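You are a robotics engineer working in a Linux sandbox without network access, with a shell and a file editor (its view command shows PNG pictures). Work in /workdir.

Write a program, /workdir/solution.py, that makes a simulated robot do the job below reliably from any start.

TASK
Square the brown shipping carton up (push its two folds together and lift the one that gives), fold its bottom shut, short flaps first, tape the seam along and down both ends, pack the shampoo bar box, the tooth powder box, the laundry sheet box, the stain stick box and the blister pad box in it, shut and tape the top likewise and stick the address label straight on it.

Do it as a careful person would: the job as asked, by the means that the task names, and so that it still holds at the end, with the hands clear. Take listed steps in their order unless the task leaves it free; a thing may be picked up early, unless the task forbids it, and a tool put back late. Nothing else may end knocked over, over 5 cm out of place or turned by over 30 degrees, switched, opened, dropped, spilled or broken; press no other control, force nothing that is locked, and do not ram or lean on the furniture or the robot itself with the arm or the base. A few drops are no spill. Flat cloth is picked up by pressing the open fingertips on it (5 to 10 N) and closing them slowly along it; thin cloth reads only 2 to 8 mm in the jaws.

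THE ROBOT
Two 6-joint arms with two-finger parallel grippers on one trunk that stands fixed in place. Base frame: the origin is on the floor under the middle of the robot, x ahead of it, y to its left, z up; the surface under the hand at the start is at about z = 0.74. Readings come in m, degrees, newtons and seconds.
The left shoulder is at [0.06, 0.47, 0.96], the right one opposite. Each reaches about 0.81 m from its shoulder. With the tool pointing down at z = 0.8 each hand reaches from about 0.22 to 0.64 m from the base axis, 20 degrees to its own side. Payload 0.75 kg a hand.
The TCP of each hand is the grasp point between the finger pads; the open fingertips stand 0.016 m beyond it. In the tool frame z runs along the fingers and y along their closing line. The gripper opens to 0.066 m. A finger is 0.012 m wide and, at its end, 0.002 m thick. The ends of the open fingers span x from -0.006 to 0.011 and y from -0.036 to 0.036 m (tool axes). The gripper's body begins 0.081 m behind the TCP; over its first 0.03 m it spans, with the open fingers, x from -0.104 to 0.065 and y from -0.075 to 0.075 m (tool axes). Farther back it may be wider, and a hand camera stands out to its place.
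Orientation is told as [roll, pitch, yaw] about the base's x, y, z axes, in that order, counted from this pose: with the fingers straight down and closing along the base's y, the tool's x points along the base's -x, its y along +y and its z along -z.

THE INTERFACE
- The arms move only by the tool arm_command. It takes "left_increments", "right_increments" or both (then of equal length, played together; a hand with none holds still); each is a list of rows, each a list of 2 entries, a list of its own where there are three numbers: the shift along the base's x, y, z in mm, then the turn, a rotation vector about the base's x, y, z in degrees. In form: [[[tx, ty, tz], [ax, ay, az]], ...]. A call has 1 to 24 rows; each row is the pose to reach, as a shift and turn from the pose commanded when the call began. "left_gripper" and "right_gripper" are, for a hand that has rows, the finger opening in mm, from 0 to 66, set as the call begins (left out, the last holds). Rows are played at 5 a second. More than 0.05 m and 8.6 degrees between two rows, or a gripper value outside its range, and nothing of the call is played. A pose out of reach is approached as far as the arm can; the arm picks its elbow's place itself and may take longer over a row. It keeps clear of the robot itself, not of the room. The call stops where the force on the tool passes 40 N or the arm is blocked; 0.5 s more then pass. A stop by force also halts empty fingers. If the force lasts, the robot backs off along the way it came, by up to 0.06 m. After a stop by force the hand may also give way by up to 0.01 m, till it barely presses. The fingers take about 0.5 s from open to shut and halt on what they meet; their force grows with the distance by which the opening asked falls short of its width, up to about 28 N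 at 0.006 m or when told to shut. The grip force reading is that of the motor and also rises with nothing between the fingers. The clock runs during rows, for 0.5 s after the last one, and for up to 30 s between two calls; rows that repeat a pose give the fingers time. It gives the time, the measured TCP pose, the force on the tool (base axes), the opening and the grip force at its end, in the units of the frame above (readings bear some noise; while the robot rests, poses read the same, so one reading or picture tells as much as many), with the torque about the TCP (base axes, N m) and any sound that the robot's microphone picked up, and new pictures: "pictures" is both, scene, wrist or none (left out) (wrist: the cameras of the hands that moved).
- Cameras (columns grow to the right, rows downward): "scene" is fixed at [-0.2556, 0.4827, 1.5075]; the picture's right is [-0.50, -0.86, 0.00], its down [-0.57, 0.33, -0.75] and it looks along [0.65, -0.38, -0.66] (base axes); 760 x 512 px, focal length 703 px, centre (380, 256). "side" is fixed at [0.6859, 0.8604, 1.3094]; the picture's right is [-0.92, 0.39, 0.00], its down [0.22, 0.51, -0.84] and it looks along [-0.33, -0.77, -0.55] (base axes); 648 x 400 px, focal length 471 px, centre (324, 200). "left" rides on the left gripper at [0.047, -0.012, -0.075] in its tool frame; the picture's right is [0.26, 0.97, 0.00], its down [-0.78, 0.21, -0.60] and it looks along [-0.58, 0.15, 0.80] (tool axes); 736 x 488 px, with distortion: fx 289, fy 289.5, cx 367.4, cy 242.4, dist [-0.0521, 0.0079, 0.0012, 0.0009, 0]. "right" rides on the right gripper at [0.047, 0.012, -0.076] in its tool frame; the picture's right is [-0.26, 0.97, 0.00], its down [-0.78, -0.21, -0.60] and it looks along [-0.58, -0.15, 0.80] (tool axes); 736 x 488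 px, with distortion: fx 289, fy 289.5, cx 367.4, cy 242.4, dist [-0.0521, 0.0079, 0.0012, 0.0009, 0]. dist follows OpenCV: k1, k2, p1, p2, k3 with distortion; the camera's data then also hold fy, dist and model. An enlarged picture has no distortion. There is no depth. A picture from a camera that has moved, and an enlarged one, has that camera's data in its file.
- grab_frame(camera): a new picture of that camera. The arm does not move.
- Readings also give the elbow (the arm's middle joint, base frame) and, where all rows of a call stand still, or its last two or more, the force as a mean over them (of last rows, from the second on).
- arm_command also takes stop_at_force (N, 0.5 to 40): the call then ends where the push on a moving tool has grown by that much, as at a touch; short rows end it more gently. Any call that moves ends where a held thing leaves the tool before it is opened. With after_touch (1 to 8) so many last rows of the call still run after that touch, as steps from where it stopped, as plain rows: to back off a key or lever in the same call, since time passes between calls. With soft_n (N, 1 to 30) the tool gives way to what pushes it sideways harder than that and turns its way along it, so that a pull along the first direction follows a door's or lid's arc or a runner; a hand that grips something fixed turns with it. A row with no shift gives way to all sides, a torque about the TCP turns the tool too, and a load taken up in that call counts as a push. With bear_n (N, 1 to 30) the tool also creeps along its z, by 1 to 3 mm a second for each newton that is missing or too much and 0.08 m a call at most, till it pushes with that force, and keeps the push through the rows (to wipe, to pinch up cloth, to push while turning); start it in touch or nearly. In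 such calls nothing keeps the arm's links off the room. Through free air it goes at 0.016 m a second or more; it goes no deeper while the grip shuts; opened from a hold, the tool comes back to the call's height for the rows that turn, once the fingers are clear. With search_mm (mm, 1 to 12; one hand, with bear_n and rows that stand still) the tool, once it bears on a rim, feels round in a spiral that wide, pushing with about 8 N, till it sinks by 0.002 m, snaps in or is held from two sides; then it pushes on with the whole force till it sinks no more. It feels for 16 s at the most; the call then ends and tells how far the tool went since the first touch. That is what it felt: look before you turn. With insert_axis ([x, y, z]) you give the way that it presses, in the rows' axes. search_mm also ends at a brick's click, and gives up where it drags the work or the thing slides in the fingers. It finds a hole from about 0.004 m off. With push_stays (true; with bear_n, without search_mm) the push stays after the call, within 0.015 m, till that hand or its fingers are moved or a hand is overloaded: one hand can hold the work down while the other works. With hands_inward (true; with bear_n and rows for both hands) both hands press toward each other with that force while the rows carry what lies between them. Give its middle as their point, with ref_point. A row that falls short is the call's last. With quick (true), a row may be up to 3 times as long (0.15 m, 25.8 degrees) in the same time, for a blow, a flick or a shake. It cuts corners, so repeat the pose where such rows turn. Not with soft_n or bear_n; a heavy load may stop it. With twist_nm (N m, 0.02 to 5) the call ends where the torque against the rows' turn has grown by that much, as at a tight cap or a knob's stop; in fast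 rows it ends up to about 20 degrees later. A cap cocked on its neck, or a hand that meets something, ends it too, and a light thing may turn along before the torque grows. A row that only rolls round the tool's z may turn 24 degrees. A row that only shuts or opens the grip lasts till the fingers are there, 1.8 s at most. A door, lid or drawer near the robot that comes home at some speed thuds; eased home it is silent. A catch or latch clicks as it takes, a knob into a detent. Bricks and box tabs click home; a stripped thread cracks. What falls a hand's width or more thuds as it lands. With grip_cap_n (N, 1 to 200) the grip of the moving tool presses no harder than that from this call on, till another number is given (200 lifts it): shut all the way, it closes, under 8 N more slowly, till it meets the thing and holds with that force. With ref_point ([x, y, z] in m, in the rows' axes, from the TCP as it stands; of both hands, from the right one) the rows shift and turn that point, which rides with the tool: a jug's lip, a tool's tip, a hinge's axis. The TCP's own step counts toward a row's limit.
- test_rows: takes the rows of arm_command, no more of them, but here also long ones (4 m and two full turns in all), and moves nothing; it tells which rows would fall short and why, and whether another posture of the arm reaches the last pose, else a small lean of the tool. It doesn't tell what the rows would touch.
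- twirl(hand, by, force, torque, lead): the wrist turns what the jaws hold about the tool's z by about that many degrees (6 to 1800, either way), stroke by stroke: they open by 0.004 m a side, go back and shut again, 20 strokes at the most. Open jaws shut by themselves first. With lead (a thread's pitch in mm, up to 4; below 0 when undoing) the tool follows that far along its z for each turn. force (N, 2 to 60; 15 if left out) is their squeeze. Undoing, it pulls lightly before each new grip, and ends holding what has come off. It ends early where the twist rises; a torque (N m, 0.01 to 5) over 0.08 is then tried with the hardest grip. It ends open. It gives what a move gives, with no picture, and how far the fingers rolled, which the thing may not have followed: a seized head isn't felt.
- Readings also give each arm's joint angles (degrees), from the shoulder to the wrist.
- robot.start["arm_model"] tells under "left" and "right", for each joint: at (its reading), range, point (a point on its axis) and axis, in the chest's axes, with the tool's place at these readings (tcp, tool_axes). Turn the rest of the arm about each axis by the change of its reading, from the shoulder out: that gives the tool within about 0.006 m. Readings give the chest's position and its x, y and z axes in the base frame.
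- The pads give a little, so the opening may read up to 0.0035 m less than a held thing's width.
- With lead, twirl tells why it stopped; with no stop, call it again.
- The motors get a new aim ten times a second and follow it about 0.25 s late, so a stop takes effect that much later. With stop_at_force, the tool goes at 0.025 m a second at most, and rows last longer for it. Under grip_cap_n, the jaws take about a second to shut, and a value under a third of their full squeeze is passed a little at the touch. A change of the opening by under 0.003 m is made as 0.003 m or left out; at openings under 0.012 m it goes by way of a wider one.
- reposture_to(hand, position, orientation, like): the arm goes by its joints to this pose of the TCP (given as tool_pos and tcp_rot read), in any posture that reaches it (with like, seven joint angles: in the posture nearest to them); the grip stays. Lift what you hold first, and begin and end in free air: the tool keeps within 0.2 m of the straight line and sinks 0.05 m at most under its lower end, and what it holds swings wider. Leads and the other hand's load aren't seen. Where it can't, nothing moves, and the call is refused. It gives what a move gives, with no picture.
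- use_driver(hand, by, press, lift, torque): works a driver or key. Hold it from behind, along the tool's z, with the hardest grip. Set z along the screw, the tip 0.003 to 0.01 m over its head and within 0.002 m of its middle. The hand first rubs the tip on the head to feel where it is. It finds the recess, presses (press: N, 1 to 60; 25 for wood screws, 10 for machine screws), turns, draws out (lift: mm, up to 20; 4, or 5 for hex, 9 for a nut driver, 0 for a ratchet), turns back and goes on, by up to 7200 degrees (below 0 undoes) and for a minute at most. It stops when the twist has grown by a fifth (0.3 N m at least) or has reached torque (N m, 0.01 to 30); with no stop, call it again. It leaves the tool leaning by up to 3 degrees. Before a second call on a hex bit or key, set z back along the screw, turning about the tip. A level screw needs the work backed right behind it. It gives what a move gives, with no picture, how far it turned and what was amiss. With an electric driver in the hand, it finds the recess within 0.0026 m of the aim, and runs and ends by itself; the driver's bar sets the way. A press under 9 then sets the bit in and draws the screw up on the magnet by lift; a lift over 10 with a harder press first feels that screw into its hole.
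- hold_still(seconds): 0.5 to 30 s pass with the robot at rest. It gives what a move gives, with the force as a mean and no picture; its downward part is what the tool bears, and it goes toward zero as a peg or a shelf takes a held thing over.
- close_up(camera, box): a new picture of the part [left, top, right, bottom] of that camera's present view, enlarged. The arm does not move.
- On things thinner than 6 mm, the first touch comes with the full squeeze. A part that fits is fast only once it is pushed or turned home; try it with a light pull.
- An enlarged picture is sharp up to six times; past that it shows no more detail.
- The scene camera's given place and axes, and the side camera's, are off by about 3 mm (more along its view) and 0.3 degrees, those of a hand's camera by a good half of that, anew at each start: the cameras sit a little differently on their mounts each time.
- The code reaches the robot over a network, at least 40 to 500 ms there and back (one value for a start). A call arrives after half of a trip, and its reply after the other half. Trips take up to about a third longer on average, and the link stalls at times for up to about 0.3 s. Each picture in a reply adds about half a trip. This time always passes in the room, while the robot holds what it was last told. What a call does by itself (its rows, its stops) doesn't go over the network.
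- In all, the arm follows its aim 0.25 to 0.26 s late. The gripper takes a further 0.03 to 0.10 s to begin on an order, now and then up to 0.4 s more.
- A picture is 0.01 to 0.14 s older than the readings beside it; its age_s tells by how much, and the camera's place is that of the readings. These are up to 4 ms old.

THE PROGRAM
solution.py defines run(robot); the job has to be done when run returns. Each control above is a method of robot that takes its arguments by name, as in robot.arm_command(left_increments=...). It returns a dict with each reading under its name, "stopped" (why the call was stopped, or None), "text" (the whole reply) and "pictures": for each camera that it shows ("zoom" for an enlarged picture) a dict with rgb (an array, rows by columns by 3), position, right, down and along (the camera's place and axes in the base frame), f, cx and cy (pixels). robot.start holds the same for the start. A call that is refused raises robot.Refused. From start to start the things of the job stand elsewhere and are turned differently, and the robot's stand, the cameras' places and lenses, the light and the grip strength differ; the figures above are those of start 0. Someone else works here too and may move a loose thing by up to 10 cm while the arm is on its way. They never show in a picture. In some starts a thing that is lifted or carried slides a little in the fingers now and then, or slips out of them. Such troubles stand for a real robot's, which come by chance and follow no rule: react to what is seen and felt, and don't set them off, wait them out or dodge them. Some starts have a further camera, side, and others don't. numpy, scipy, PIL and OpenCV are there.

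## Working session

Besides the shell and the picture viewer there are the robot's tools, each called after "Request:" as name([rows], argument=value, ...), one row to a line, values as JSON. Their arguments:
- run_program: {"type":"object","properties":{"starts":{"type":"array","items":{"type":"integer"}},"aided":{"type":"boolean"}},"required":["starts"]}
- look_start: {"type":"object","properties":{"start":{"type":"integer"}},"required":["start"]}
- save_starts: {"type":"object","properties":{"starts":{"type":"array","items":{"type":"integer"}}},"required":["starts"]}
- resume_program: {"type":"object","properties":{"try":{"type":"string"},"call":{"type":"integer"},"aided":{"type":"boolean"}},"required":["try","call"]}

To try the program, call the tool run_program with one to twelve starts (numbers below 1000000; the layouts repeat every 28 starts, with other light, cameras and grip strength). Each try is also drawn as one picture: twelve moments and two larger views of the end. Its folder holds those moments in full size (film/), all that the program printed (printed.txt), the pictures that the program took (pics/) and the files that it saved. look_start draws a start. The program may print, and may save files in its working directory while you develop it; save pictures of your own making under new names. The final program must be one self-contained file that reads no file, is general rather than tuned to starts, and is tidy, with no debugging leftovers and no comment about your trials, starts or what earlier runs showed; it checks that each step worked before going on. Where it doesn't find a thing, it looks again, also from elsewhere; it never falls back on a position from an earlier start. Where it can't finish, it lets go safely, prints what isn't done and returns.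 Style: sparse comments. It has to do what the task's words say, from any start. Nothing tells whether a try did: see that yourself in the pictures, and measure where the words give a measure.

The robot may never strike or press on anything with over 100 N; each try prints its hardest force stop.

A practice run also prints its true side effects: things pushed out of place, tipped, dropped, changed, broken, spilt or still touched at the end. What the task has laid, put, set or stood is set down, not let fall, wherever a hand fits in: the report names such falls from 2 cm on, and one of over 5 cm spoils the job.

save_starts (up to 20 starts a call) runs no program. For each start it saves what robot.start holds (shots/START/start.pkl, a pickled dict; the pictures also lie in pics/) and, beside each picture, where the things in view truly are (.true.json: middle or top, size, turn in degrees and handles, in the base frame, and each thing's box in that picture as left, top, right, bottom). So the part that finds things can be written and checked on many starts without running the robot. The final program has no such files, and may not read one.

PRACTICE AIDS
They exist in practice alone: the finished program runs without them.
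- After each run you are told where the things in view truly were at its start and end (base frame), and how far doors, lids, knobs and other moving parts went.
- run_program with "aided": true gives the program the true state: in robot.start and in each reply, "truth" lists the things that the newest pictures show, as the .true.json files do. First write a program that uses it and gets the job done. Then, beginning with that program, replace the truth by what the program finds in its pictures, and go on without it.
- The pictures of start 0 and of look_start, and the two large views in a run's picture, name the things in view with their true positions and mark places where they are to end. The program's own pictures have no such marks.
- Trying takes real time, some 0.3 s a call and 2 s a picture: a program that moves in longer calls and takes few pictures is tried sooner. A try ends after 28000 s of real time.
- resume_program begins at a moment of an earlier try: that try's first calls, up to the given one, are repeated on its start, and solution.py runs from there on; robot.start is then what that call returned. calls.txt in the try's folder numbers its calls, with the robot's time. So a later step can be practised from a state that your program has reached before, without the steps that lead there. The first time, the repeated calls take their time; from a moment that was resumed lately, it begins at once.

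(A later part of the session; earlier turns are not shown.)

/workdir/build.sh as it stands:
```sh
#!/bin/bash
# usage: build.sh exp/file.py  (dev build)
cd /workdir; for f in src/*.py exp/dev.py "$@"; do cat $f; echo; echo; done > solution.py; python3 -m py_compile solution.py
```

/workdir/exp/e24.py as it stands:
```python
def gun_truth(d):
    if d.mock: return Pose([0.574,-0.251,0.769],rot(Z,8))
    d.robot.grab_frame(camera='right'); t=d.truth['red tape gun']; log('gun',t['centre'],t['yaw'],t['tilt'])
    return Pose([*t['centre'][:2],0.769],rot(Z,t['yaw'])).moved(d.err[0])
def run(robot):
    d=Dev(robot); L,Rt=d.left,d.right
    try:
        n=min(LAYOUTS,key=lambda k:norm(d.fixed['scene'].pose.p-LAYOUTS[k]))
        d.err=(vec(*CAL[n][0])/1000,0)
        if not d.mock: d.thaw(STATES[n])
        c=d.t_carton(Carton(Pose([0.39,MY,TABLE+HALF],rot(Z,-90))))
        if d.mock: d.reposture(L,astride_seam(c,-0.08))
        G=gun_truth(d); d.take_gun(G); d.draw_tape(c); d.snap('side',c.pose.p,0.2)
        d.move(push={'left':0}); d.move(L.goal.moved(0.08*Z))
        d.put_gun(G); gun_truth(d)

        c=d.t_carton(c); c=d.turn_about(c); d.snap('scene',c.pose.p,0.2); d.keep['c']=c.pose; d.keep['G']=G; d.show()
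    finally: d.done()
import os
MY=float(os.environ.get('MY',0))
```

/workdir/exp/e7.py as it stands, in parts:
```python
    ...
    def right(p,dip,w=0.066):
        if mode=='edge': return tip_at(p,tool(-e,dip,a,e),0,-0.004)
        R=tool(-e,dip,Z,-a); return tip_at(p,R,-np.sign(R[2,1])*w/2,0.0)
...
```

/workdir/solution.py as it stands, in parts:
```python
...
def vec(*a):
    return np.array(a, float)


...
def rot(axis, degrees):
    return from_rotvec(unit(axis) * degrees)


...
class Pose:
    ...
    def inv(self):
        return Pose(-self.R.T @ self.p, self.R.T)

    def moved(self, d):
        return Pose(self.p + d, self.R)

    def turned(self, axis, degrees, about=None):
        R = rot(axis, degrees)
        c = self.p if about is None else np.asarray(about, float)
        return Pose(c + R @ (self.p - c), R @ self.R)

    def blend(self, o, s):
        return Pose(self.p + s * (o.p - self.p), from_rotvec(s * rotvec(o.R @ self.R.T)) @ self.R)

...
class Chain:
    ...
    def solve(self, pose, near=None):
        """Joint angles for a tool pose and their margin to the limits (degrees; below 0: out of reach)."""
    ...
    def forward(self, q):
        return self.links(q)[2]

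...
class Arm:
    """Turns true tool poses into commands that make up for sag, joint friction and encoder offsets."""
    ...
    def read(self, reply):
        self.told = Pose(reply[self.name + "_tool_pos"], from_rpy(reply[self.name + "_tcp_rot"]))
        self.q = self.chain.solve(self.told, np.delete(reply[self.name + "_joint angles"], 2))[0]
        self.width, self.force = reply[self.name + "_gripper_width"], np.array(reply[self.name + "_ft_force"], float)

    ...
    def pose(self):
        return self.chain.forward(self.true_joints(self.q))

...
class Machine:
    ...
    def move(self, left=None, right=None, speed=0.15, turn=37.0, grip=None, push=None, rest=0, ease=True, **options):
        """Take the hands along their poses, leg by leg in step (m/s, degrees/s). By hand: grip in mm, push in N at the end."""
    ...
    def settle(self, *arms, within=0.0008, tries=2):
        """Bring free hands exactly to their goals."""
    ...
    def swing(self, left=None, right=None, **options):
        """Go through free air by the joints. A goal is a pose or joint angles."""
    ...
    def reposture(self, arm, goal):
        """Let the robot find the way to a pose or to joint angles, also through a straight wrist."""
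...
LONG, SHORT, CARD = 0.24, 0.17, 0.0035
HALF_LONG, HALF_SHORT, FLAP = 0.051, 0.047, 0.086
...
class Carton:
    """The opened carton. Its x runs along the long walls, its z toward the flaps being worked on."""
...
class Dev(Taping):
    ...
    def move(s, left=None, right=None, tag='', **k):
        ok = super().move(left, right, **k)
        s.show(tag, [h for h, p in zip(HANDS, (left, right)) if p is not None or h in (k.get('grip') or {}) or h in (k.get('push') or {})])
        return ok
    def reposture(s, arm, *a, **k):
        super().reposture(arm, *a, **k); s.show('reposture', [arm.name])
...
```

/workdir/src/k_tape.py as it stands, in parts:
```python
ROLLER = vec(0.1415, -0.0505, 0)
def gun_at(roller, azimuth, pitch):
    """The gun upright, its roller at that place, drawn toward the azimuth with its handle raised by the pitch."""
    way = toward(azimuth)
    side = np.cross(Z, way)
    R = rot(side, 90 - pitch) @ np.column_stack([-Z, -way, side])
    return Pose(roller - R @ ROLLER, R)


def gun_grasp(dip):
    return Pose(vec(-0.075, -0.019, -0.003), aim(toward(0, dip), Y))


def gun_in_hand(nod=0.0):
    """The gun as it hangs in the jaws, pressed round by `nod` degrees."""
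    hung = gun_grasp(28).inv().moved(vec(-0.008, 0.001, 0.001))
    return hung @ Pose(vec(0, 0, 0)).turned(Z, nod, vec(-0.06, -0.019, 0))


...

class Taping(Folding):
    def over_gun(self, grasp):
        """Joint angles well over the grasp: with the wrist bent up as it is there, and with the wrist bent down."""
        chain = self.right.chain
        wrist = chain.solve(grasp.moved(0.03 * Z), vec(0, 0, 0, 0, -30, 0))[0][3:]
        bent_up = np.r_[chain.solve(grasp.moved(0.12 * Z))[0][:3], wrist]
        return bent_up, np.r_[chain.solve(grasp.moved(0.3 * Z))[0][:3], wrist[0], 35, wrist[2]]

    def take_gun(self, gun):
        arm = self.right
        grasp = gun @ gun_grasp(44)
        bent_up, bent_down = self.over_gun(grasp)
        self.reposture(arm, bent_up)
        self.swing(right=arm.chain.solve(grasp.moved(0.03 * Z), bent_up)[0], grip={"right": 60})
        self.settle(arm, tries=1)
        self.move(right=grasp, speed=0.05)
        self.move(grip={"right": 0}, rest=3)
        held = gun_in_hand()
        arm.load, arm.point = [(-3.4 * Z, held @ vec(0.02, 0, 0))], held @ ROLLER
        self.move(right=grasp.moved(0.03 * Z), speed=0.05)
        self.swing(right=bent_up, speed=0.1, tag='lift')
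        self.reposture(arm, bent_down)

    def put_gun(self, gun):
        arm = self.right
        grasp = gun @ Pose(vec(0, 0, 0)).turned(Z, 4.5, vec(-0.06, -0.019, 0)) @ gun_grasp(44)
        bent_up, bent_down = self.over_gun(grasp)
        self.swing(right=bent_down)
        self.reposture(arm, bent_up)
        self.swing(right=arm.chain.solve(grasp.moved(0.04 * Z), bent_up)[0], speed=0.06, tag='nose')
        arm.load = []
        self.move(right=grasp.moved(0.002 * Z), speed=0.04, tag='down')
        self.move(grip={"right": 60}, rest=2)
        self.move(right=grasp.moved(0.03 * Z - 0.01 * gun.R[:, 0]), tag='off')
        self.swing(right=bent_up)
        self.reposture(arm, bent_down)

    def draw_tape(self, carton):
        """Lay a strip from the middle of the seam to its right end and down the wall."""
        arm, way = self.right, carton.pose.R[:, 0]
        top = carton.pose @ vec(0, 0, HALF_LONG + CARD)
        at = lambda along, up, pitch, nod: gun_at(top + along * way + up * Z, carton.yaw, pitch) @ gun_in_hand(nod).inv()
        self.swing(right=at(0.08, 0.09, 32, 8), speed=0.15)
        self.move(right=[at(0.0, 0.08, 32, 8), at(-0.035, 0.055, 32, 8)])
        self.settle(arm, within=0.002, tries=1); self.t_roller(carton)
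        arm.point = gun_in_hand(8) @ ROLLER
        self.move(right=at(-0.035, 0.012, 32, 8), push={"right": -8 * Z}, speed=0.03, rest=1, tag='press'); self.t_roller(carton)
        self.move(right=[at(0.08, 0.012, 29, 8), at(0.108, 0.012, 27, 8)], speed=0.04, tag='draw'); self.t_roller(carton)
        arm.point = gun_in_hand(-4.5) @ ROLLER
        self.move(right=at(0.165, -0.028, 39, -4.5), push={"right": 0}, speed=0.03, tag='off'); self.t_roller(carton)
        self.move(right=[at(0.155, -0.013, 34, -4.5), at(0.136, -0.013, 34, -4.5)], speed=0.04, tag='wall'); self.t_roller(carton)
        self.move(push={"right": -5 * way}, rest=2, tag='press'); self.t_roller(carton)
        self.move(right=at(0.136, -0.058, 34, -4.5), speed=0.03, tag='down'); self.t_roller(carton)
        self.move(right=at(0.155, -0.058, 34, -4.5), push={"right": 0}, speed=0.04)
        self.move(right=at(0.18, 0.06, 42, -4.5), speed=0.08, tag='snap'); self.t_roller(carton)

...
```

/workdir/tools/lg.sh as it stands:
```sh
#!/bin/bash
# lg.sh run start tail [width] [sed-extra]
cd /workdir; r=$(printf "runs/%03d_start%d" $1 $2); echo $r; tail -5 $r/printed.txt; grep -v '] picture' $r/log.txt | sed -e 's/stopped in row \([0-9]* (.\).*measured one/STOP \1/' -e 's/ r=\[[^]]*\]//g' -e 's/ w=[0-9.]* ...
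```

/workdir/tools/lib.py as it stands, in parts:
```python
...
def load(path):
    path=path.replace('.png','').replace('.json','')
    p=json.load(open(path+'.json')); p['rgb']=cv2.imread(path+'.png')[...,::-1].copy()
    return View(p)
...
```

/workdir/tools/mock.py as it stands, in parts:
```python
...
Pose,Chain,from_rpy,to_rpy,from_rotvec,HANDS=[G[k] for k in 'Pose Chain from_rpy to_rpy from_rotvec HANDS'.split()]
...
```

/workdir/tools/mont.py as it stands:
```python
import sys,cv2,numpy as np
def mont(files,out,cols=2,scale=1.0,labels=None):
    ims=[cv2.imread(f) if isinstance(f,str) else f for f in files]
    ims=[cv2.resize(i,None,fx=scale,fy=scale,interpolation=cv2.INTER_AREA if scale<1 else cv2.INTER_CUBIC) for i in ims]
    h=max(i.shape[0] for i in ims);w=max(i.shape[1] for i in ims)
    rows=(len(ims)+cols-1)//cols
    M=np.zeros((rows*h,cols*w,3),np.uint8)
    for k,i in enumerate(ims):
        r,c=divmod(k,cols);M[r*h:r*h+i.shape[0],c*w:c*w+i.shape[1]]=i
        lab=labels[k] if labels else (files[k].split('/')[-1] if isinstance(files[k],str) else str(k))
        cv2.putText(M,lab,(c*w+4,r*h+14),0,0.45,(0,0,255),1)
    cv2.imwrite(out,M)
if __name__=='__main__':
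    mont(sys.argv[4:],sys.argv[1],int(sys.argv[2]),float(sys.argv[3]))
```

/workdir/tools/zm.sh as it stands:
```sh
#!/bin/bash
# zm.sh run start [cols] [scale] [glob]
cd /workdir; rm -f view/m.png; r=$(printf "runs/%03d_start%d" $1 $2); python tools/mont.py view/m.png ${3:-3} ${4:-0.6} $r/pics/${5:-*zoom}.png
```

```bash
cd /workdir; python3 - <<'E'
p='src/k_tape.py'; s=open(p).read()
old=s[s.index("class Taping"):s.index("    def draw_tape")]
new='''class Taping(Folding):
    def over_gun(self, grasp):
        """Joint angles just over the grasp and high over it. The wrist may have to pass through straight in between."""
        chain = self.right.chain
        high = chain.solve(grasp.moved(0.3 * Z))[0]
        options = []
        for near in (vec(0, 0, 0, 0, -30, 0), vec(0, 0, 0, 90, 30, -90), vec(0, 0, 0, -90, 30, 90)):
            q, margin = chain.solve(grasp, near)
            q = chain.solve(grasp.moved(0.035 * Z), q)[0]
            q = chain.solve(grasp.moved(0.07 * Z), q)[0]
            options.append((margin < 5, np.abs(q - high).sum(), q.tolist()))
        return np.array(min(options)[2]), high

    def take_gun(self, gun):
        arm = self.right
        grasp = gun @ gun_grasp(44)
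        low, high = self.over_gun(grasp)
        self.swing(right=high, grip={"right": 60})
        self.reposture(arm, low)
        self.move(right=grasp.moved(0.03 * Z))
        self.settle(arm, tries=1)
        self.move(right=grasp, speed=0.05)
        self.move(grip={"right": 0}, rest=3)
        held = gun_in_hand()
        arm.load, arm.point = [(-3.4 * Z, held @ vec(0.02, 0, 0))], held @ ROLLER
        self.move(right=grasp.moved(0.07 * Z), speed=0.06, tag='lift')
        self.reposture(arm, high)

    def carry_gun(self, pose):
        """Turn the gun about its middle on the way, so that it sweeps little room."""
        middle = Pose(gun_in_hand().p)
        start, end = self.right.goal @ middle, pose @ middle
        self.move(right=[start.blend(end, s) @ middle.inv() for s in np.linspace(0, 1, 13)[1:]])

    def put_gun(self, gun):
        arm = self.right
        grasp = gun @ Pose(vec(0, 0, 0)).turned(Z, 4.5, vec(-0.06, -0.019, 0)) @ gun_grasp(44)
        low, high = self.over_gun(grasp)
        self.carry_gun(arm.chain.forward(high))
        self.reposture(arm, low)
        self.move(right=grasp.moved(0.04 * Z), speed=0.04, tag='nose')
        arm.load = []
        self.move(right=grasp.moved(0.002 * Z), speed=0.04, tag='down')
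        self.move(grip={"right": 60}, rest=2)
        self.move(right=grasp.moved(0.07 * Z), tag='off')
        self.reposture(arm, high)

'''
s=s.replace(old,new)
s=s.replace("self.swing(right=at(0.08, 0.09, 32, 8), speed=0.15)","self.carry_gun(at(0.08, 0.09, 32, 8))")
open(p,'w').write(s)
E
cat > /tmp/t2.py <<'E'
import pickle,os
os.chdir('/tmp')
G={'__name__':'x'}; exec(open('/workdir/solution.py').read(),G); globals().update(G)
st=pickle.load(open('/workdir/shots/9/start.pkl','rb'))
class F: pass
f=F(); f.right=R=Arm('right',st)
c=Carton(Pose([0.382,0.003,0.876],rot(Z,-87)))
way=c.pose.R[:,0]; top=c.pose@vec(0,0,HALF_LONG+CARD)
at=lambda along,up,pitch,nod: gun_at(top+along*way+up*Z,c.yaw,pitch)@gun_in_hand(nod).inv()
for g in ([0.574,-0.251,8],[0.39,-0.2,0],[0.45,-0.54,20],[0.57,-0.5,-3],[0.42,-0.16,23],[0.55,-0.35,10]):
    grasp=Pose([g[0],g[1],0.769],rot(Z,g[2]))@gun_grasp(44)
    a,b=Taping.over_gun(f,grasp); q0=R.chain.solve(grasp,a)[0]; q3=R.chain.solve(at(0.08,0.09,32,8))[0]
    print(g,np.round(q0),np.round(a),np.round(b),np.round(q3))
    print('    ',[np.round(R.chain.forward(a+s*(b-a))@(gun_in_hand()@ROLLER),2).tolist() for s in (0,.1,.25,.5,.75,1)])
    m=Pose(gun_in_hand().p); A,B=R.chain.forward(b)@m,at(0.08,0.09,32,8)@m; q=b; out=[]
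    for s in np.linspace(0,1,7):
        P=A.blend(B,s)@m.inv(); q,mg=R.chain.solve(P,q); out.append((np.round(q[3:]).astype(int).tolist(),int(mg),np.round((P@(gun_in_hand()@ROLLER))[2],2).item()))
    print('    ',out)
E
./build.sh exp/state.py exp/e24.py; python3 /tmp/t2.py; python3 tools/mock.py 9
```

```text
[0.574, -0.251, 8] [  30.   34.  121. -139.   24.  157.] [  30.   22.  122. -116.   17.  132.] [ 30.  -2. 103. -25.  38.  36.] [ 12.  16.  65.  56. 116.  14.]
     [[0.72, -0.28, 0.78], [0.74, -0.29, 0.82], [0.75, -0.31, 0.88], [0.76, -0.33, 0.94], [0.74, -0.33, 0.98], [0.72, -0.28, 1.01]]
     [([-25, 38, 36], 71, 1.01), ([-2, 52, 17], 72, 1.0), ([13, 68, 9], 57, 0.98), ([24, 84, 6], 41, 0.97), ([35, 98, 7], 28, 0.97), ([45, 108, 10], 17, 0.98), ([56, 116, 14], 9, 1.0)]
[0.39, -0.2, 0] [ 66.  29. 136. -99.  42. 159.] [ 66.  14. 137. -83.  42. 138.] [ 66. -15. 116. -47.  65.  82.] [ 12.  16.  65.  56. 116.  14.]
     [[0.53, -0.25, 0.78], [0.54, -0.25, 0.82], [0.55, -0.24, 0.86], [0.55, -0.24, 0.92], [0.55, -0.25, 0.97], [0.53, -0.25, 1.01]]
     [([-47, 65, 82], 61, 1.01), ([-25, 62, 59], 64, 1.0), ([-1, 67, 37], 59, 0.98), ([18, 78, 21], 47, 0.97), ([32, 92, 14], 34, 0.97), ([44, 105, 12], 21, 0.98), ([56, 116, 14], 9, 1.0)]
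[0.45, -0.54, 20] [ -40.   27.  141.  109.   41. -165.] [ -40.   11.  142.   91.   39. -141.] [-40. -19. 121.  46.  61. -77.] [ 12.  16.  65.  56. 116.  14.]
     [[0.6, -0.54, 0.78], [0.61, -0.54, 0.82], [0.62, -0.53, 0.86], [0.63, -0.53, 0.93], [0.62, -0.52, 0.98], [0.6, -0.54, 1.01]]
     [([46, 61, -77], 57, 1.01), ([34, 72, -55], 53, 1.0), ([30, 84, -38], 41, 0.98), ([31, 95, -24], 30, 0.98), ([36, 105, -11], 21, 0.98), ([45, 112, 2], 14, 0.98), ([56, 116, 14], 9, 1.0)]
[0.57, -0.5, -3] [ -7.  30. 132.  -7. -28.   3.] [ -7.  16. 133. -12. -15.   8.] [ -7. -11. 113.   6.  32.  -8.] [ 12.  16.  65.  56. 116.  14.]
     [[0.71, -0.56, 0.78], [0.71, -0.57, 0.81], [0.72, -0.58, 0.84], [0.73, -0.58, 0.89], [0.72, -0.58, 0.95], [0.71, -0.56, 1.01]]
     [([6, 32, -8], 64, 1.01), ([12, 55, -10], 71, 0.99), ([18, 74, -8], 51, 0.98), ([25, 90, -4], 35, 0.97), ([34, 103, 1], 23, 0.97), ([44, 111, 8], 14, 0.98), ([56, 116, 14], 9, 1.0)]
[0.42, -0.16, 23] [  51.   28.  138. -143.   34.  169.] [  51.   13.  139. -124.   24.  147.] [ 51. -17. 118. -32.  41.  46.] [ 12.  16.  65.  56. 116.  14.]
     [[0.57, -0.15, 0.78], [0.59, -0.16, 0.83], [0.61, -0.17, 0.88], [0.62, -0.19, 0.94], [0.61, -0.19, 0.98], [0.57, -0.15, 1.01]]
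     [([-32, 41, 46], 59, 1.01), ([-4, 50, 22], 68, 1.0), ([14, 64, 10], 62, 0.98), ([26, 79, 5], 46, 0.98), ([36, 93, 5], 32, 0.98), ([46, 106, 8], 20, 0.98), ([56, 116, 14], 9, 1.0)]
[0.55, -0.35, 10] [ 13.  29. 134.   4. -29.  -2.] [ 13.  15. 135.   7. -16.  -5.] [ 13. -13. 115.  -4.  32.   5.] [ 12.  16.  65.  56. 116.  14.]
     [[0.7, -0.37, 0.78], [0.7, -0.37, 0.8], [0.71, -0.36, 0.84], [0.72, -0.35, 0.89], [0.71, -0.36, 0.95], [0.7, -0.37, 1.01]]
     [([-4, 32, 5], 63, 1.01), ([10, 52, -3], 73, 1.0), ([19, 71, -4], 55, 0.98), ([26, 86, -2], 39, 0.97), ([35, 100, 2], 26, 0.97), ([45, 110, 8], 16, 0.98), ([56, 116, 14], 9, 1.0)]
start 9 calls 39 t 86
```

```bash
cd /workdir; sed -i 's|self.move(right=\[start.blend(end, s) @ middle.inv() for s|self.move(right=[start.blend(end, s).moved(0.04 * np.sin(np.pi * s) * Z) @ middle.inv() for s|' src/k_tape.py; ./build.sh exp/state.py exp/e24.py; python3 tools/mock.py 9
```

```text
start 9 calls 39 t 86
```

Request:
resume_program(try="043_start9", call=76, aided=true)

```text
start 9: the program crashed; ended at 179 s after 29 calls; force stops 0; side effects: wj gun is still touched; wj gun does not stay where it was left; picture: runs/045_start9/film.png
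truly, at the start (base frame, m): brown shipping carton middle [0.447, 0.091, 0.742], turned -94.0 degrees; shampoo bar box middle [0.374, 0.376, 0.757], turned -178.0 degrees; brown shipping carton inside top [0.402, 0.095, 0.828], turned -94.0 degrees; tooth powder box middle [0.51, 0.356, 0.758], turned -23.0 degrees; laundry sheet box middle [0.598, 0.466, 0.755], turned 5.0 degrees; stain stick box middle [0.545, 0.561, 0.756], turned -170.0 degrees; blister pad box middle [0.732, 0.308, 0.753], turned -6.0 degrees; address label middle [0.538, -0.456, 0.815], turned -97.0 degrees; brown shipping carton back bottom flap middle [0.34, -0.071, 0.752], turned to 0.0 degrees (shut 90.0, open 0.0); brown shipping carton right bottom flap middle [0.341, -0.106, 0.745], turned to -0.0 degrees (shut 90.0, open 0.0); brown shipping carton front bottom flap middle [0.353, 0.098, 0.742], turned to 0.0 degrees (shut 90.0, open 0.0); brown shipping carton back wall middle [0.434, -0.078, 0.752], turned to 178.0 degrees (shut 90.0, open 0.0); brown shipping carton left bottom flap middle [0.36, 0.133, 0.749], turned to 0.0 degrees (shut 90.0, open 0.0); brown shipping carton left wall middle [0.449, 0.126, 0.749], turned to 2.0 degrees (shut 90.0, open 0.0); brown shipping carton back top flap middle [0.527, -0.085, 0.752], turned to 0.0 degrees (shut 90.0, open 0.0); brown shipping carton front top flap middle [0.54, 0.084, 0.742], turned to 0.0 degrees (shut 90.0, open 0.0)
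truly, at the end (base frame, m): brown shipping carton middle [0.303, 0.0, 0.876], turned -87.0 degrees; shampoo bar box middle [0.374, 0.376, 0.757], turned -178.0 degrees; brown shipping carton inside top [0.389, 0.004, 0.921], turned -87.0 degrees; tooth powder box middle [0.51, 0.356, 0.758], turned -23.0 degrees; laundry sheet box middle [0.598, 0.466, 0.755], turned 5.0 degrees; stain stick box middle [0.545, 0.561, 0.756], turned -170.0 degrees; blister pad box middle [0.732, 0.308, 0.753], turned -6.0 degrees; address label middle [0.538, -0.456, 0.815], turned -97.0 degrees; brown shipping carton left bottom flap middle [0.386, 0.083, 0.923], turned to 90.0 degrees (shut 90.0, open 0.0); red tape gun middle [0.578, -0.251, 1.051], turned 7.0 degrees; brown shipping carton back bottom flap middle [0.433, 0.006, 0.927], turned to 90.3 degrees (shut 90.0, open 0.0); brown shipping carton front bottom flap middle [0.346, 0.002, 0.927], turned to 90.3 degrees (shut 90.0, open 0.0); brown shipping carton left wall middle [0.384, 0.126, 0.876], turned to 89.9 degrees (shut 90.0, open 0.0); brown shipping carton back wall middle [0.476, 0.008, 0.877], turned to 90.1 degrees (shut 90.0, open 0.0); brown shipping carton right bottom flap middle [0.393, -0.074, 0.923], turned to 90.0 degrees (shut 90.0, open 0.0); brown shipping carton left top flap middle [0.384, 0.126, 0.786], turned to 0.0 degrees (shut 90.0, open 0.0)
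truly, parts that move: brown shipping carton back bottom flap turns from 90 (shut) to 0 (open) degrees: 0 at the start, 0 to 90.3 on the way, 90.3 at the end; brown shipping carton right bottom flap turns from 90 (shut) to 0 (open) degrees: -0 at the start, -0 to 90 on the way, 90 at the end; brown shipping carton front bottom flap turns from 90 (shut) to 0 (open) degrees: 0 at the start, 0 to 90.3 on the way, 90.3 at the end; brown shipping carton back wall turns from 90 (shut) to 0 (open) degrees: 178 at the start, 90.1 to 178 on the way, 90.1 at the end; brown shipping carton left bottom flap turns from 90 (shut) to 0 (open) degrees: 0 at the start, 0 to 90 on the way, 90 at the end; brown shipping carton left wall turns from 90 (shut) to 0 (open) degrees: 2 at the start, 2 to 89.9 on the way, 89.9 at the end; brown shipping carton back top flap turns from 90 (shut) to 0 (open) degrees: 0 at the start, -1 to 0 on the way, -1 at the end; brown shipping carton front top flap turns from 90 (shut) to 0 (open) degrees: 0 at the start, 0 to 0 on the way, 0 at the end
Traceback (most recent call last):
  File "solution.py", line 952, in run
    d.put_gun(G); gun_truth(d)
    ~~~~~~~~~^^^
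  File "solution.py", line 754, in put_gun
    self.reposture(arm, low)
    ~~~~~~~~~~~~~~^^^^^^^^^^
  File "solution.py", line 838, in reposture
    super().reposture(arm, *a, **k); s.show('reposture', [arm.name])
    ~~~~~~~~~~~~~~~~~^^^^^^^^^^^^^^
  File "solution.py", line 367, in reposture
    self.take(self.robot.reposture_to(hand=arm.name, position=sent.p.tolist(), orientation=to_rpy(sent.R).tolist(), like=np.insert(q, 2, 0).tolist()))
              ~~~~~~~~~~~~~~~~~~~~~~~^^^^^^^^^^^^^^^^^^^^^^^^^^^^^^^^^^^^^^^^^^^^^^^^^^^^^^^^^^^^^^^^^^^^^^^^^^^^^^^^^^^^^^^^^^^^^^^^^^^^^^^^^^^^^^^^
  File "solution.py", line 811, in f
    r = getattr(s.r, name)(**k); s.n += 1; s.note(r)
Refused: it found no way there; nothing moved
```

```bash
cd /workdir; tools/lg.sh 45 9 90 260 's/bbf=.*C=/C=/'
```

```text
runs/045_start9
           ~~~~~~~~~~~~^^
Refused: it found no way there; nothing moved
carton [385.5, 5.2, 876.0] yaw -87.3 z [-0.01 0.01 1. ] th 89.9 parts 10 res 1.8 C=[299, 1, 876]/-87/89
gun [0.574, -0.251, 0.769] 8.0 0
[82] t=133.5 | r [498 -284 1066] d=[-1.2 -0.7 0.1] F=[6 4 2] # C=[299 1 876]/-87/89
[83] reposture t=136.1 | r [502 -281 844] d=[-0.0 -0.0 -0.0] F=[0 0 2] # C=[299 1 876]/-87/89
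[84] t=137.4 | r [500 -283 799] d=[0.7 -0.4 3.4] F=[-4 -2 4] # C=[299 1 876]/-87/89
[85] t=138.2 | r [500 -282 797] d=[1.3 1.1 0.9] F=[-4 -1 4] # C=[299 1 876]/-87/89
[86] t=139.7 | r [500 -282 768] d=[0.8 0.9 1.6] F=[-4 -2 4] # C=[299 1 876]/-87/89
[87] t=141.4 | r [500 -282 767] d=[1.4 1.2 1.5] F=[-5 -1 6] # C=[299 1 876]/-87/89
[88] lift t=143.4 | r [498 -282 834] d=[-0.6 1.1 -1.7] F=[1 1 -10] # C=[299 1 876]/-87/89
[89] reposture t=146.1 | r [500 -283 1052] d=[-0.0 -0.0 -0.0] F=[3 1 -10] # C=[299 1 876]/-87/89
[90] t=149.3 | r [384 -247 1165] d=[0.9 0.3 -1.8] F=[0 1 -2] # C=[299 1 876]/-87/89
[91] t=151.1 | r [376 -131 1128] d=[-1.6 1.5 -2.6] F=[-2 -1 -3] # C=[299 1 876]/-87/89
[92] t=151.9 | r [379 -133 1131] d=[1.4 -0.8 0.6] F=[-5 -1 -8] # C=[299 1 876]/-87/89
held [-39.4, 20.9, 67.9] dip 28.1 side 0.3 w 21.7 [-0.49, -0.14, -0.16]
 roller [-12.5, -3.6, 35.8] pitch 39.6 yaw -0.7 tilt -1.0
[93] press t=154.4 | r [379 -134 1094] d=[1.3 -2.2 6.6] F=[-1 -1 8] # C=[299 1 876]/-87/89 || heard: rip
held [-40.1, 19.8, 67.3] dip 28.2 side 5.0 w 22.8 [0.96, 0.25, 0.25]
 roller [-26.5, -1.4, 10.7] pitch 32.9 yaw 0.8 tilt 1.4
[94] draw t=159.3 | r [384 -285 1077] d=[-1.6 1.7 3.6] F=[8 3 4] # C=[296 1 876]/-87/90 || heard: rip rip rip rip
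held [-40.0, 22.1, 64.9] dip 28.5 side 6.3 w 23.4 [1.15, 0.01, -0.22]
 roller [111.0, -3.4, 10.9] pitch 27.2 yaw 0.5 tilt 1.3
[95] off t=161.2 | r [386 -317 1065] d=[-0.4 -1.3 -0.3] F=[0 1 -2] # C=[299 2 876]/-87/89
held [-41.0, 14.3, 69.8] dip 27.8 side -4.7 w 22.8 [-0.56, -0.05, -0.13]
 roller [169.9, -8.0, -32.0] pitch 39.6 yaw -0.3 tilt -1.6
[96] wall t=162.8 | r [385 -301 1068] d=[-0.5 -1.3 1.2] F=[3 -1 -4] # C=[299 2 876]/-87/89
held [-41.7, 15.1, 69.6] dip 28.3 side -4.1 w 22.6 [-0.5, 0.14, 0.23]
 roller [138.1, -4.6, -13.2] pitch 33.7 yaw -0.7 tilt -0.9
[97] press t=164.5 | r [383 -297 1068] d=[-2.7 2.7 1.3] F=[0 -3 -5] # C=[300 3 875]/-87/89 || heard: rip
held [-41.9, 16.9, 69.9] dip 27.6 side -3.6 w 22.6 [-0.87, 0.04, 0.15]
 roller [132.4, -10.7, -11.7] pitch 33.4 yaw 0.1 tilt -1.8
[98] down t=166.9 | r [383 -297 1023] d=[-2.6 3.5 1.3] F=[1 -2 0] # C=[300 3 875]/-87/89
held [-42.8, 15.6, 69.0] dip 28.5 side -4.3 w 22.9 [-0.54, 0.13, 0.06]
 roller [133.7, -9.1, -59.0] pitch 34.2 yaw -0.4 tilt -1.6
[99] t=168.4 | r [386 -320 1022] d=[-0.5 -0.7 0.1] F=[-8 1 -5] # C=[300 3 875]/-87/89
[100] snap t=171.1 | r [387 -323 1162] d=[-0.1 -0.8 -0.1] F=[-9 0 -8] # C=[300 3 875]/-87/89
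held [-40.8, 14.1, 69.4] dip 28.0 side -4.3 w 22.8 [-0.46, -0.14, -0.2]
 roller [183.9, -4.5, 58.0] pitch 41.8 yaw -0.7 tilt -1.0
[102] t=173.5 | l [391 86 946] d=[2.0 0.9 2.8] F=[2 -1 -3] # C=[303 0 876]/-87/90
[103] t=175.0 | l [391 87 1025] d=[1.6 1.7 1.7] F=[0 -2 -5] # C=[303 0 876]/-87/90
[104] t=178.5 | r [499 -284 1067] d=[0.1 -0.3 0.7] F=[0 -1 -1] # C=[303 0 876]/-87/90 || heard: snap
```

```bash
cd /workdir; ls runs/045_start9/pics | tail -8; tools/zm.sh 45 9 1 1.0
```

```text
104_side.json
104_side.png
105_scene.json
105_scene.png
106_right.json
106_right.png
130_zoom.json
130_zoom.png
```

View /workdir/view/m.png

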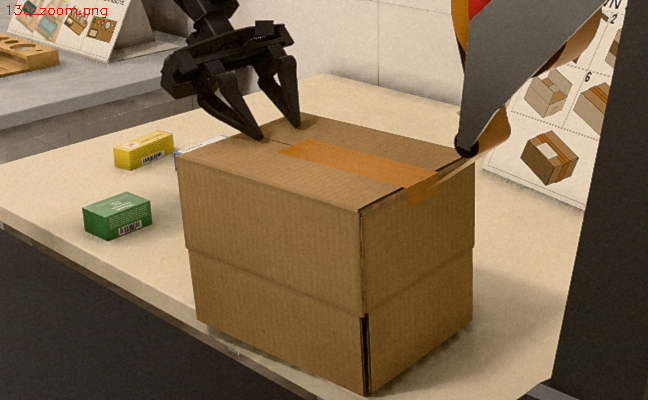

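View /workdir/runs/045_start9/film.png

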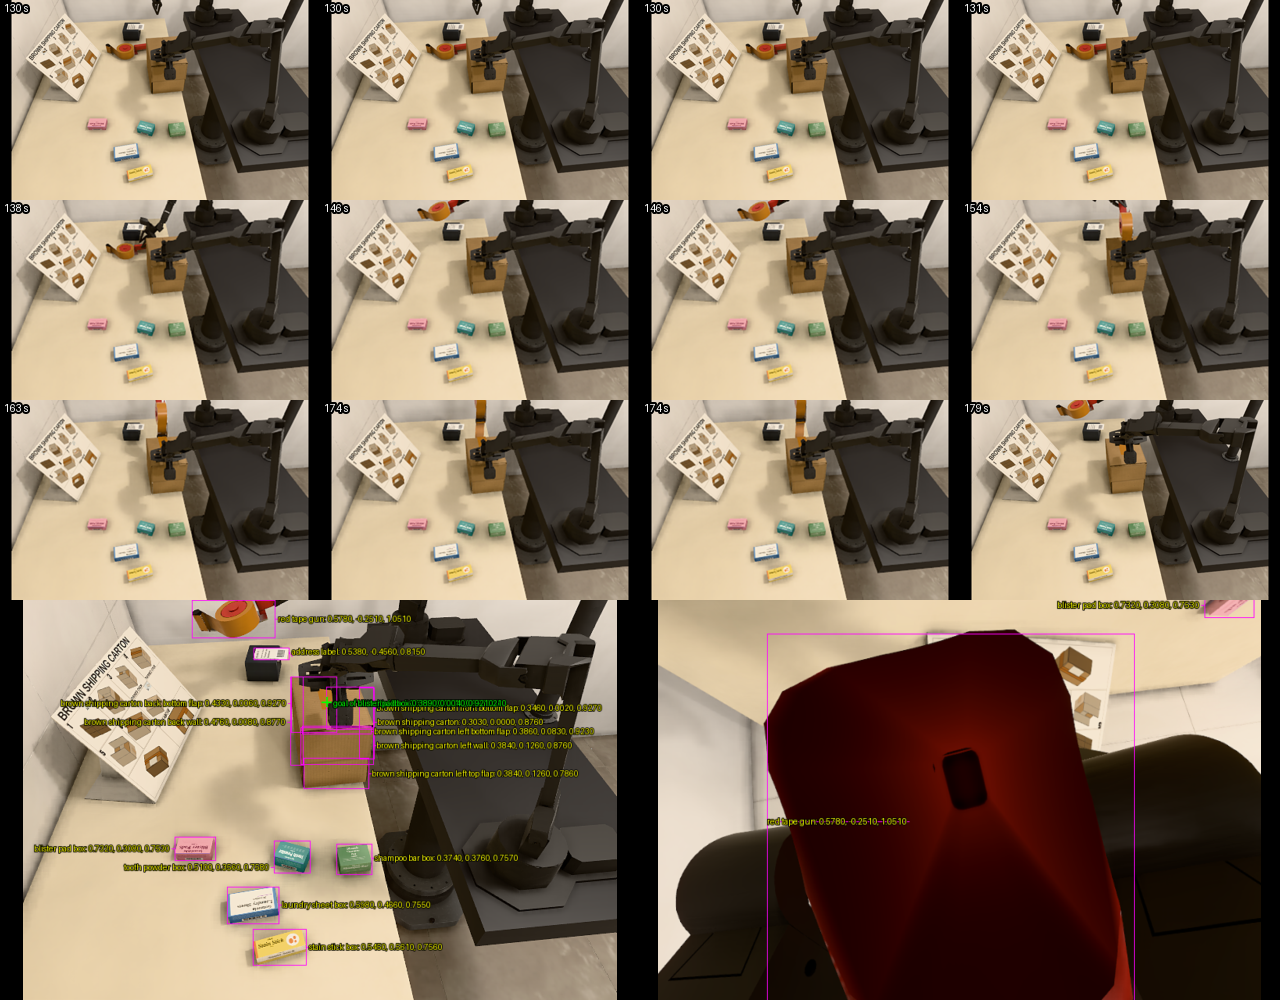

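```bash
cd /workdir; for r in $(grep -l "rip" runs/*/log.txt); do echo $r $(grep -c rip $r); done; cat exp/e20.py | sed -n 1,60p | cut -c1-240
```

```text
runs/019_start22/log.txt 1
runs/031_start9/log.txt 4
runs/036_start9/log.txt 5
runs/037_start9/log.txt 3
runs/045_start9/log.txt 3
def in_hand(d):
    g=d.truth.get('red tape gun')
    if d.mock or not g: return ''
    c=np.array(g['centre'])+d.err[0]; h=np.array(g['handles'][0])-g['centre']
    P=d.right.pose; x=unit(-h)
    a=P.R.T@x
    return 'centre in hand %s handle dir: dip %.1f side %.1f'%(r1(P.inv()@c,1000),np.degrees(np.arctan2(-a[0],a[2])),np.degrees(np.arcsin(a[1])))
def run(robot):
    d=Dev(robot); d.err=(vec(-0.0036,-0.0026,0),0); L,Rt=d.left,d.right
    try:
        if not d.mock: d.thaw(STATES[9]); L.resume(); Rt.resume()
        else: d.reposture(L,Pose([0.45,0.1,1.05],hand(-96,33,180))); d.reposture(Rt,Pose([0.35,-0.15,1.05],hand(84,33,180)))
        c=d.t_carton(Carton(Pose([0.404,-0.022,TABLE+HALF],rot(Z,-96)),90)); t=c.pose.R[:,0]; s=heading(t)
        on=lambda k,u,phi,r,out: c.flap(k,phi)@vec(u*(1 if k==BACK else -1),CARD+out+0.003*sincos(phi)[1],r)
        front=lambda phi,out=0,up=0: tip_at(on(FRONT,0.025,phi,0.066,out)+up*Z,hand(s+165,50,0))
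        back=lambda phi,out=0,up=0: tip_at(on(BACK,-0.025,phi,0.066,out)+up*Z,hand(s-15,50,0))
        d.swing(back(22,0.015,0.07),front(22,0.015,0.07),grip={'left':0,'right':0}); d.move(back(22,0.015),front(22,0.015))
        for a,b in((22,55),(55,93)): d.move(*zip(*[(back(p),front(p)) for p in np.linspace(a,b,4)]),speed=0.05,tag='long')
        c=d.t_carton(c); t=c.pose.R[:,0]; s=heading(t)
        hold=lambda u,h: tip_at(c.pose@vec(u,0,HALF_LONG+CARD+h),hand(s,40,0),0.0075)
        d.move([hold(-0.04,0.006),hold(-0.08,0.006),hold(-0.08,0)],grip={'left':50},speed=0.05,tag='straddle'); L.point=vec(0.0075,0,0.016)
        d.move(push={'left':-14*Z},tag='hold')
        d.move(right=Rt.goal.moved(0.08*Z-0.04*Y))
        d.swing(right=Pose([0.4,-0.3,1.0],TOOL0),grip={'right':66}); d.robot.grab_frame(camera='right'); d.snap('scene',c.pose.p,0.22)
        T_=d.truth['red tape gun'] if not d.mock else dict(centre=[0.574,-0.251],yaw=8); log(T_)
        G=Pose([*T_['centre'][:2],0.769],rot(Z,T_['yaw'])).moved(d.err[0]); d.keep['G']=G
        grasp=lambda al: Pose([-0.075,-0.019,-0.003],aim(toward(0,al),Y))
        P=G@grasp(48); g=grasp(32)
        P0=P.moved(0.13*Z); d.reposture(Rt,P0,Rt.chain.solve(P0,vec(0,0,0,0,-30,0))[0])
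        d.move(right=P.moved(0.03*Z)); d.settle(Rt,tries=1)
        d.move(right=P,speed=0.05)
        d.move(grip={'right':0},rest=3); log(in_hand(d))
        Rt.load=[(-3.4*Z,g.inv()@vec(0.02,0,0))]; Rt.point=g.inv()@ROLLER
        d.move(right=P.moved(0.12*Z),speed=0.1,tag='lift'); log(in_hand(d)); d.snap('right')
        o=c.pose@vec(0,0,HALF_LONG+0.003)
        T=lambda u,h,pitch: gun_at(o+u*t+h*Z,s,pitch)@g
        def look(u=None):
            if u is not None: d.snap('right')
            log(t_gun(d,o,t),d.robot.last['right_ft_torque'],Rt.width); log(in_hand(d))
        d.move(right=Pose(P.p+0.3*Z-0.05*Y,P.R)); log(in_hand(d))
        d.reposture(Rt,T(0.12,0.10,30)); look(); d.move(right=T(-0.02,0.03,35),tag='above'); look(0)
    finally: d.done()
```

```bash
cd /workdir; for r in 36 37; do tools/lg.sh $r 9 70 200 's/bbf=.*C=/C=/' | grep -v "^$" | tail -48; done; grep -l "wall" exp/e2*.py
```

```text
held [-40.6, 23.6, 68.8] dip 28.3 side 2.7 w 21.7 [0.36, 0.21, 0.22]
 roller [-31.5, -0.3, 13.0] pitch 36.5 yaw 0.5 tilt 1.6
[119] (-0.02 -0.025 40) t=183.7 | r [406 -148 1082] d=[-3.3 2.3 11.3] F=[0 -1 8] # C=[322 -22 876]/-86/90 || heard: rip
held [-40.6, 27.1, 66.8] dip 28.7 side 7.3 w 23.6 [1.1, 0.34, 0.31]
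 roller [-47.0, 0.1, 11.3] pitch 30.6 yaw 1.1 tilt 2.4
[120] (0.05 -0.025 40) t=186.6 | r [411 -216 1081] d=[-3.3 4.2 11.0] F=[9 4 4] # C=[322 -22 876]/-86/90 || heard: rip rip
held [-40.7, 27.9, 66.1] dip 28.6 side 7.5 w 23.8 [1.28, -0.01, -0.23]
 roller [21.2, 0.7, 11.8] pitch 30.6 yaw 1.1 tilt 2.4
[121] (0.11 -0.025 38) t=189.3 | r [415 -281 1075] d=[-3.3 5.2 10.6] F=[7 2 4] # C=[322 -22 876]/-86/90 || heard: rip rip
held [-41.3, 27.9, 65.1] dip 28.9 side 8.0 w 23.8 [1.4, -0.03, -0.27]
 roller [80.5, 2.1, 13.5] pitch 28.1 yaw 1.1 tilt 2.9
[123] (0.135 -0.025 36) t=191.3 | r [418 -310 1067] d=[-2.0 6.5 8.5] F=[1 2 7] # C=[322 -22 876]/-86/90 || heard: rip
held [-40.8, 29.2, 65.2] dip 28.8 side 8.5 w 24.1 [1.46, 0.06, -0.18]
 roller [103.8, 0.9, 14.2] pitch 25.6 yaw 1.4 tilt 2.7
[124] (0.15 -0.02 35) t=192.8 | r [422 -333 1061] d=[0.3 0.6 -0.1] F=[-6 0 -3] # C=[322 -22 876]/-86/90
held [-43.3, 13.7, 70.3] dip 28.8 side -4.6 w 22.8 [-0.38, -0.04, -0.09]
 roller [165.7, 3.1, -36.1] pitch 41.1 yaw -1.2 tilt -0.5
[125] (0.15 -0.01 35) t=194.1 | r [422 -334 1070] d=[0.3 -0.5 -0.8] F=[2 0 -9] # C=[322 -22 876]/-86/90
held [-42.8, 14.6, 70.2] dip 27.9 side -4.4 w 22.8 [-0.52, -0.15, -0.17]
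 roller [166.5, -0.4, -26.1] pitch 41.1 yaw -0.1 tilt -1.0
[126] (0.145 -0.015 35) t=195.3 | r [421 -329 1064] d=[-0.5 -0.1 -2.1] F=[1 0 -1] # C=[322 -22 876]/-86/90
held [-43.6, 13.9, 69.8] dip 28.4 side -4.7 w 22.8 [-0.38, 0.12, 0.16]
 roller [162.3, 0.6, -33.5] pitch 41.4 yaw -0.8 tilt -1.0
[127] (0.125 -0.015 35) t=197.0 | r [417 -304 1065] d=[-2.8 5.1 -0.4] F=[12 -1 -4] # C=[322 -22 876]/-86/90
held [-42.6, 16.0, 69.7] dip 28.1 side -4.2 w 22.8 [-0.63, 0.09, 0.16]
 roller [134.8, -3.6, -29.0] pitch 40.9 yaw -0.1 tilt -1.0
[128] (0.125 -0.015 35) t=198.2 | r [417 -304 1065] d=[-3.2 5.4 -0.6] F=[12 -1 -6] # C=[322 -22 876]/-86/90
held [-43.1, 17.2, 69.7] dip 28.3 side -3.5 w 22.9 [-1.0, 0.08, 0.2]
 roller [133.1, -4.2, -28.6] pitch 40.5 yaw -0.4 tilt -1.5
[130] (0.125 -0.04 32) t=200.6 | r [417 -311 1032] d=[-3.7 5.9 0.2] F=[0 -3 -1] # C=[322 -22 876]/-86/90
held [-43.4, 16.4, 69.6] dip 28.5 side -4.1 w 22.9 [-0.74, 0.11, 0.05]
 roller [134.4, -4.8, -55.6] pitch 38.4 yaw -0.5 tilt -1.7
[131] (0.125 -0.065 30) t=202.4 | r [417 -316 1001] d=[-4.0 5.2 0.1] F=[0 -4 0] # C=[322 -22 876]/-86/90
held [-44.7, 16.2, 69.6] dip 29.2 side -4.0 w 22.9 [-0.68, 0.14, 0.16]
 roller [134.0, -2.4, -81.6] pitch 36.3 yaw -1.1 tilt -1.4
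[133] (0.15 -0.065 30) t=204.3 | r [421 -347 1001] d=[-1.2 -0.5 0.0] F=[-8 1 -4] # C=[322 -22 876]/-86/90
held [-43.2, 12.9, 69.4] dip 28.6 side -4.6 w 22.9 [-0.32, -0.11, -0.23]
 roller [167.8, 0.1, -83.8] pitch 36.5 yaw -0.8 tilt -0.9
[134] (0.18 -0.065 30) t=206.2 | r [424 -377 1001] d=[-0.4 -0.4 0.2] F=[-9 2 -4] # C=[322 -22 876]/-86/90 || heard: snap
held [-43.2, 12.9, 69.2] dip 28.5 side -4.6 w 22.9 [-0.33, -0.09, -0.25]
 roller [197.9, 1.2, -83.6] pitch 36.5 yaw -0.8 tilt -0.9
[135] (0.2 0.0 30) t=209.0 | r [425 -397 1066] d=[-0.2 -0.4 0.2] F=[3 0 -8] # C=[322 -22 876]/-86/90
held [-43.0, 13.3, 70.2] dip 28.3 side -4.7 w 22.9 [-0.6, -0.1, -0.14]
 roller [216.5, 1.4, -18.5] pitch 36.5 yaw -0.6 tilt -0.5
[136] (0.24 0.06 30) t=210.5 | r [426 -409 1083] d=[-0.0 -0.0 -0.0] F=[-3 0 -5] # C=[322 -22 876]/-86/90 || right hand out of reach approached as far as the arm can: row 4 (row 4: joint 5 at its end (
held [-42.8, 12.7, 69.4] dip 28.1 side -4.9 w 22.9 [-0.44, -0.13, -0.15]
 roller [229.4, 1.1, -0.4] pitch 36.5 yaw -0.8 tilt -0.9
carton [408.9, -16.4, 875.1] yaw -86.3 z [ 0. -0.01 1. ] th 89.9 parts 9 res 2.1 C=[322, -22, 876]/-86/90
runs/037_start9
carton [408.9, -16.4, 875.1] yaw -86.3 z [ 0. -0.01 1. ] th 89.9 parts 9 res 2.1 C=[322, -22, 876]/-86/90
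held [-42.9, 14.4, 70.0] dip 27.9 side -4.4 w 22.8 [-0.55, -0.12, -0.16]
[130] (0.15 -0.012 33) t=196.5 | l [412 60 955] d=[5.7 -5.9 9.6] F=[2 0 28] | r [421 -339 1062] d=[0.4 0.1 -0.4] F=[-1 0 -2] # C=[322 -22 876]/-86/90
held [-42.7, 14.0, 70.5] dip 28.1 side -4.6 w 22.8 [-0.57, -0.02, -0.03]
 roller [154.5, -0.5, -18.0] pitch 35.1 yaw -0.9 tilt -1.1
[131] (0.135 -0.012 33) t=197.9 | r [419 -324 1062] d=[-0.7 0.3 -0.6] F=[11 -1 -5] # C=[322 -22 876]/-86/90
held [-43.0, 13.4, 70.3] dip 28.3 side -4.8 w 22.8 [-0.51, 0.09, 0.22]
 roller [138.9, -1.3, -17.7] pitch 34.9 yaw -0.8 tilt -0.9
[132] (0.13 -0.012 33) t=199.4 | r [417 -320 1062] d=[-2.4 -0.8 -0.8] F=[7 -5 -5] # C=[322 -22 876]/-86/90 || heard: rip
held [-43.5, 15.3, 69.2] dip 28.9 side -4.4 w 22.9 [-1.04, 0.02, 0.21]
 roller [135.4, -1.4, -17.1] pitch 35.1 yaw -1.6 tilt -1.2
[133] (0.13 -0.012 33) t=200.6 | r [416 -316 1062] d=[-3.8 3.1 -0.6] F=[10 -6 -5] # C=[322 -22 876]/-86/90 || heard: rip
held [-46.7, 13.8, 68.5] dip 30.5 side -5.5 w 24.1 [-1.44, 0.1, 0.33]
 roller [134.5, 2.6, -21.2] pitch 36.5 yaw -2.6 tilt -0.5
[134] (0.13 -0.012 33) t=201.8 | r [414 -312 1063] d=[-5.4 7.1 0.0] F=[3 -7 -6] # C=[322 -22 876]/-86/90
held [-53.1, 9.8, 63.5] dip 35.2 side -7.9 w 25.3 [-1.73, 0.0, 0.05]
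 roller [140.5, 17.3, -27.9] pitch 39.4 yaw -6.5 tilt 1.1
[136] (0.13 -0.035 33) t=203.7 | r [415 -311 1040] d=[-4.8 7.6 0.5] F=[0 -8 0] # C=[322 -22 876]/-86/90 || heard: rip
held [-54.1, 9.8, 63.7] dip 35.4 side -7.8 w 25.5 [-1.32, 0.14, 0.11]
 roller [139.6, 17.4, -50.9] pitch 39.4 yaw -6.9 tilt 0.5
[137] (0.13 -0.06 33) t=205.4 | r [415 -311 1016] d=[-4.8 8.0 0.9] F=[1 -8 1] # C=[322 -22 876]/-86/90
held [-54.7, 9.4, 63.1] dip 35.9 side -8.2 w 25.5 [-1.28, 0.19, 0.13]
 roller [141.1, 19.5, -76.6] pitch 39.9 yaw -7.5 tilt 0.7
[138] (0.13 -0.08 33) t=207.1 | r [415 -311 995] d=[-5.0 7.9 0.6] F=[2 -8 0] # C=[322 -22 876]/-86/90
held [-55.0, 9.7, 62.8] dip 36.1 side -7.8 w 25.5 [-1.2, 0.13, 0.08]
 roller [140.1, 20.1, -95.9] pitch 39.4 yaw -7.3 tilt 0.9
[140] (0.15 -0.08 33) t=209.1 | r [420 -340 995] d=[-0.9 -0.6 -0.1] F=[-7 0 -4] # C=[322 -22 876]/-86/90
held [-53.0, 4.5, 63.3] dip 35.5 side -9.1 w 25.3 [-0.28, 0.08, -0.06]
 roller [171.8, 26.5, -98.6] pitch 39.5 yaw -7.1 tilt 2.6
[141] (0.19 -0.02 35) t=212.0 | r [421 -375 1060] d=[-1.9 -1.2 -0.5] F=[3 0 -8] # C=[322 -22 876]/-86/90
held [-53.0, 4.7, 63.7] dip 35.5 side -8.9 w 25.3 [-0.48, -0.06, -0.15]
 roller [211.2, 25.4, -37.6] pitch 41.1 yaw -6.9 tilt 3.0
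[142] (0.22 0.04 40) t=214.2 | r [423 -386 1112] d=[-0.0 -0.0 -0.0] F=[2 0 -7] # C=[322 -22 876]/-86/90 || right hand out of reach approached as far as the arm can: row 8 (row 8: joint 5 at its end (1
held [-53.1, 4.6, 63.2] dip 35.5 side -8.9 w 25.3 [-0.47, 0.0, -0.04]
 roller [233.5, 28.4, 6.3] pitch 44.7 yaw -7.1 tilt 3.7
carton [409.3, -16.4, 875.1] yaw -86.5 z [-0. -0.01 1. ] th 89.9 parts 9 res 1.8 C=[322, -22, 876]/-86/90
exp/e2.py
```

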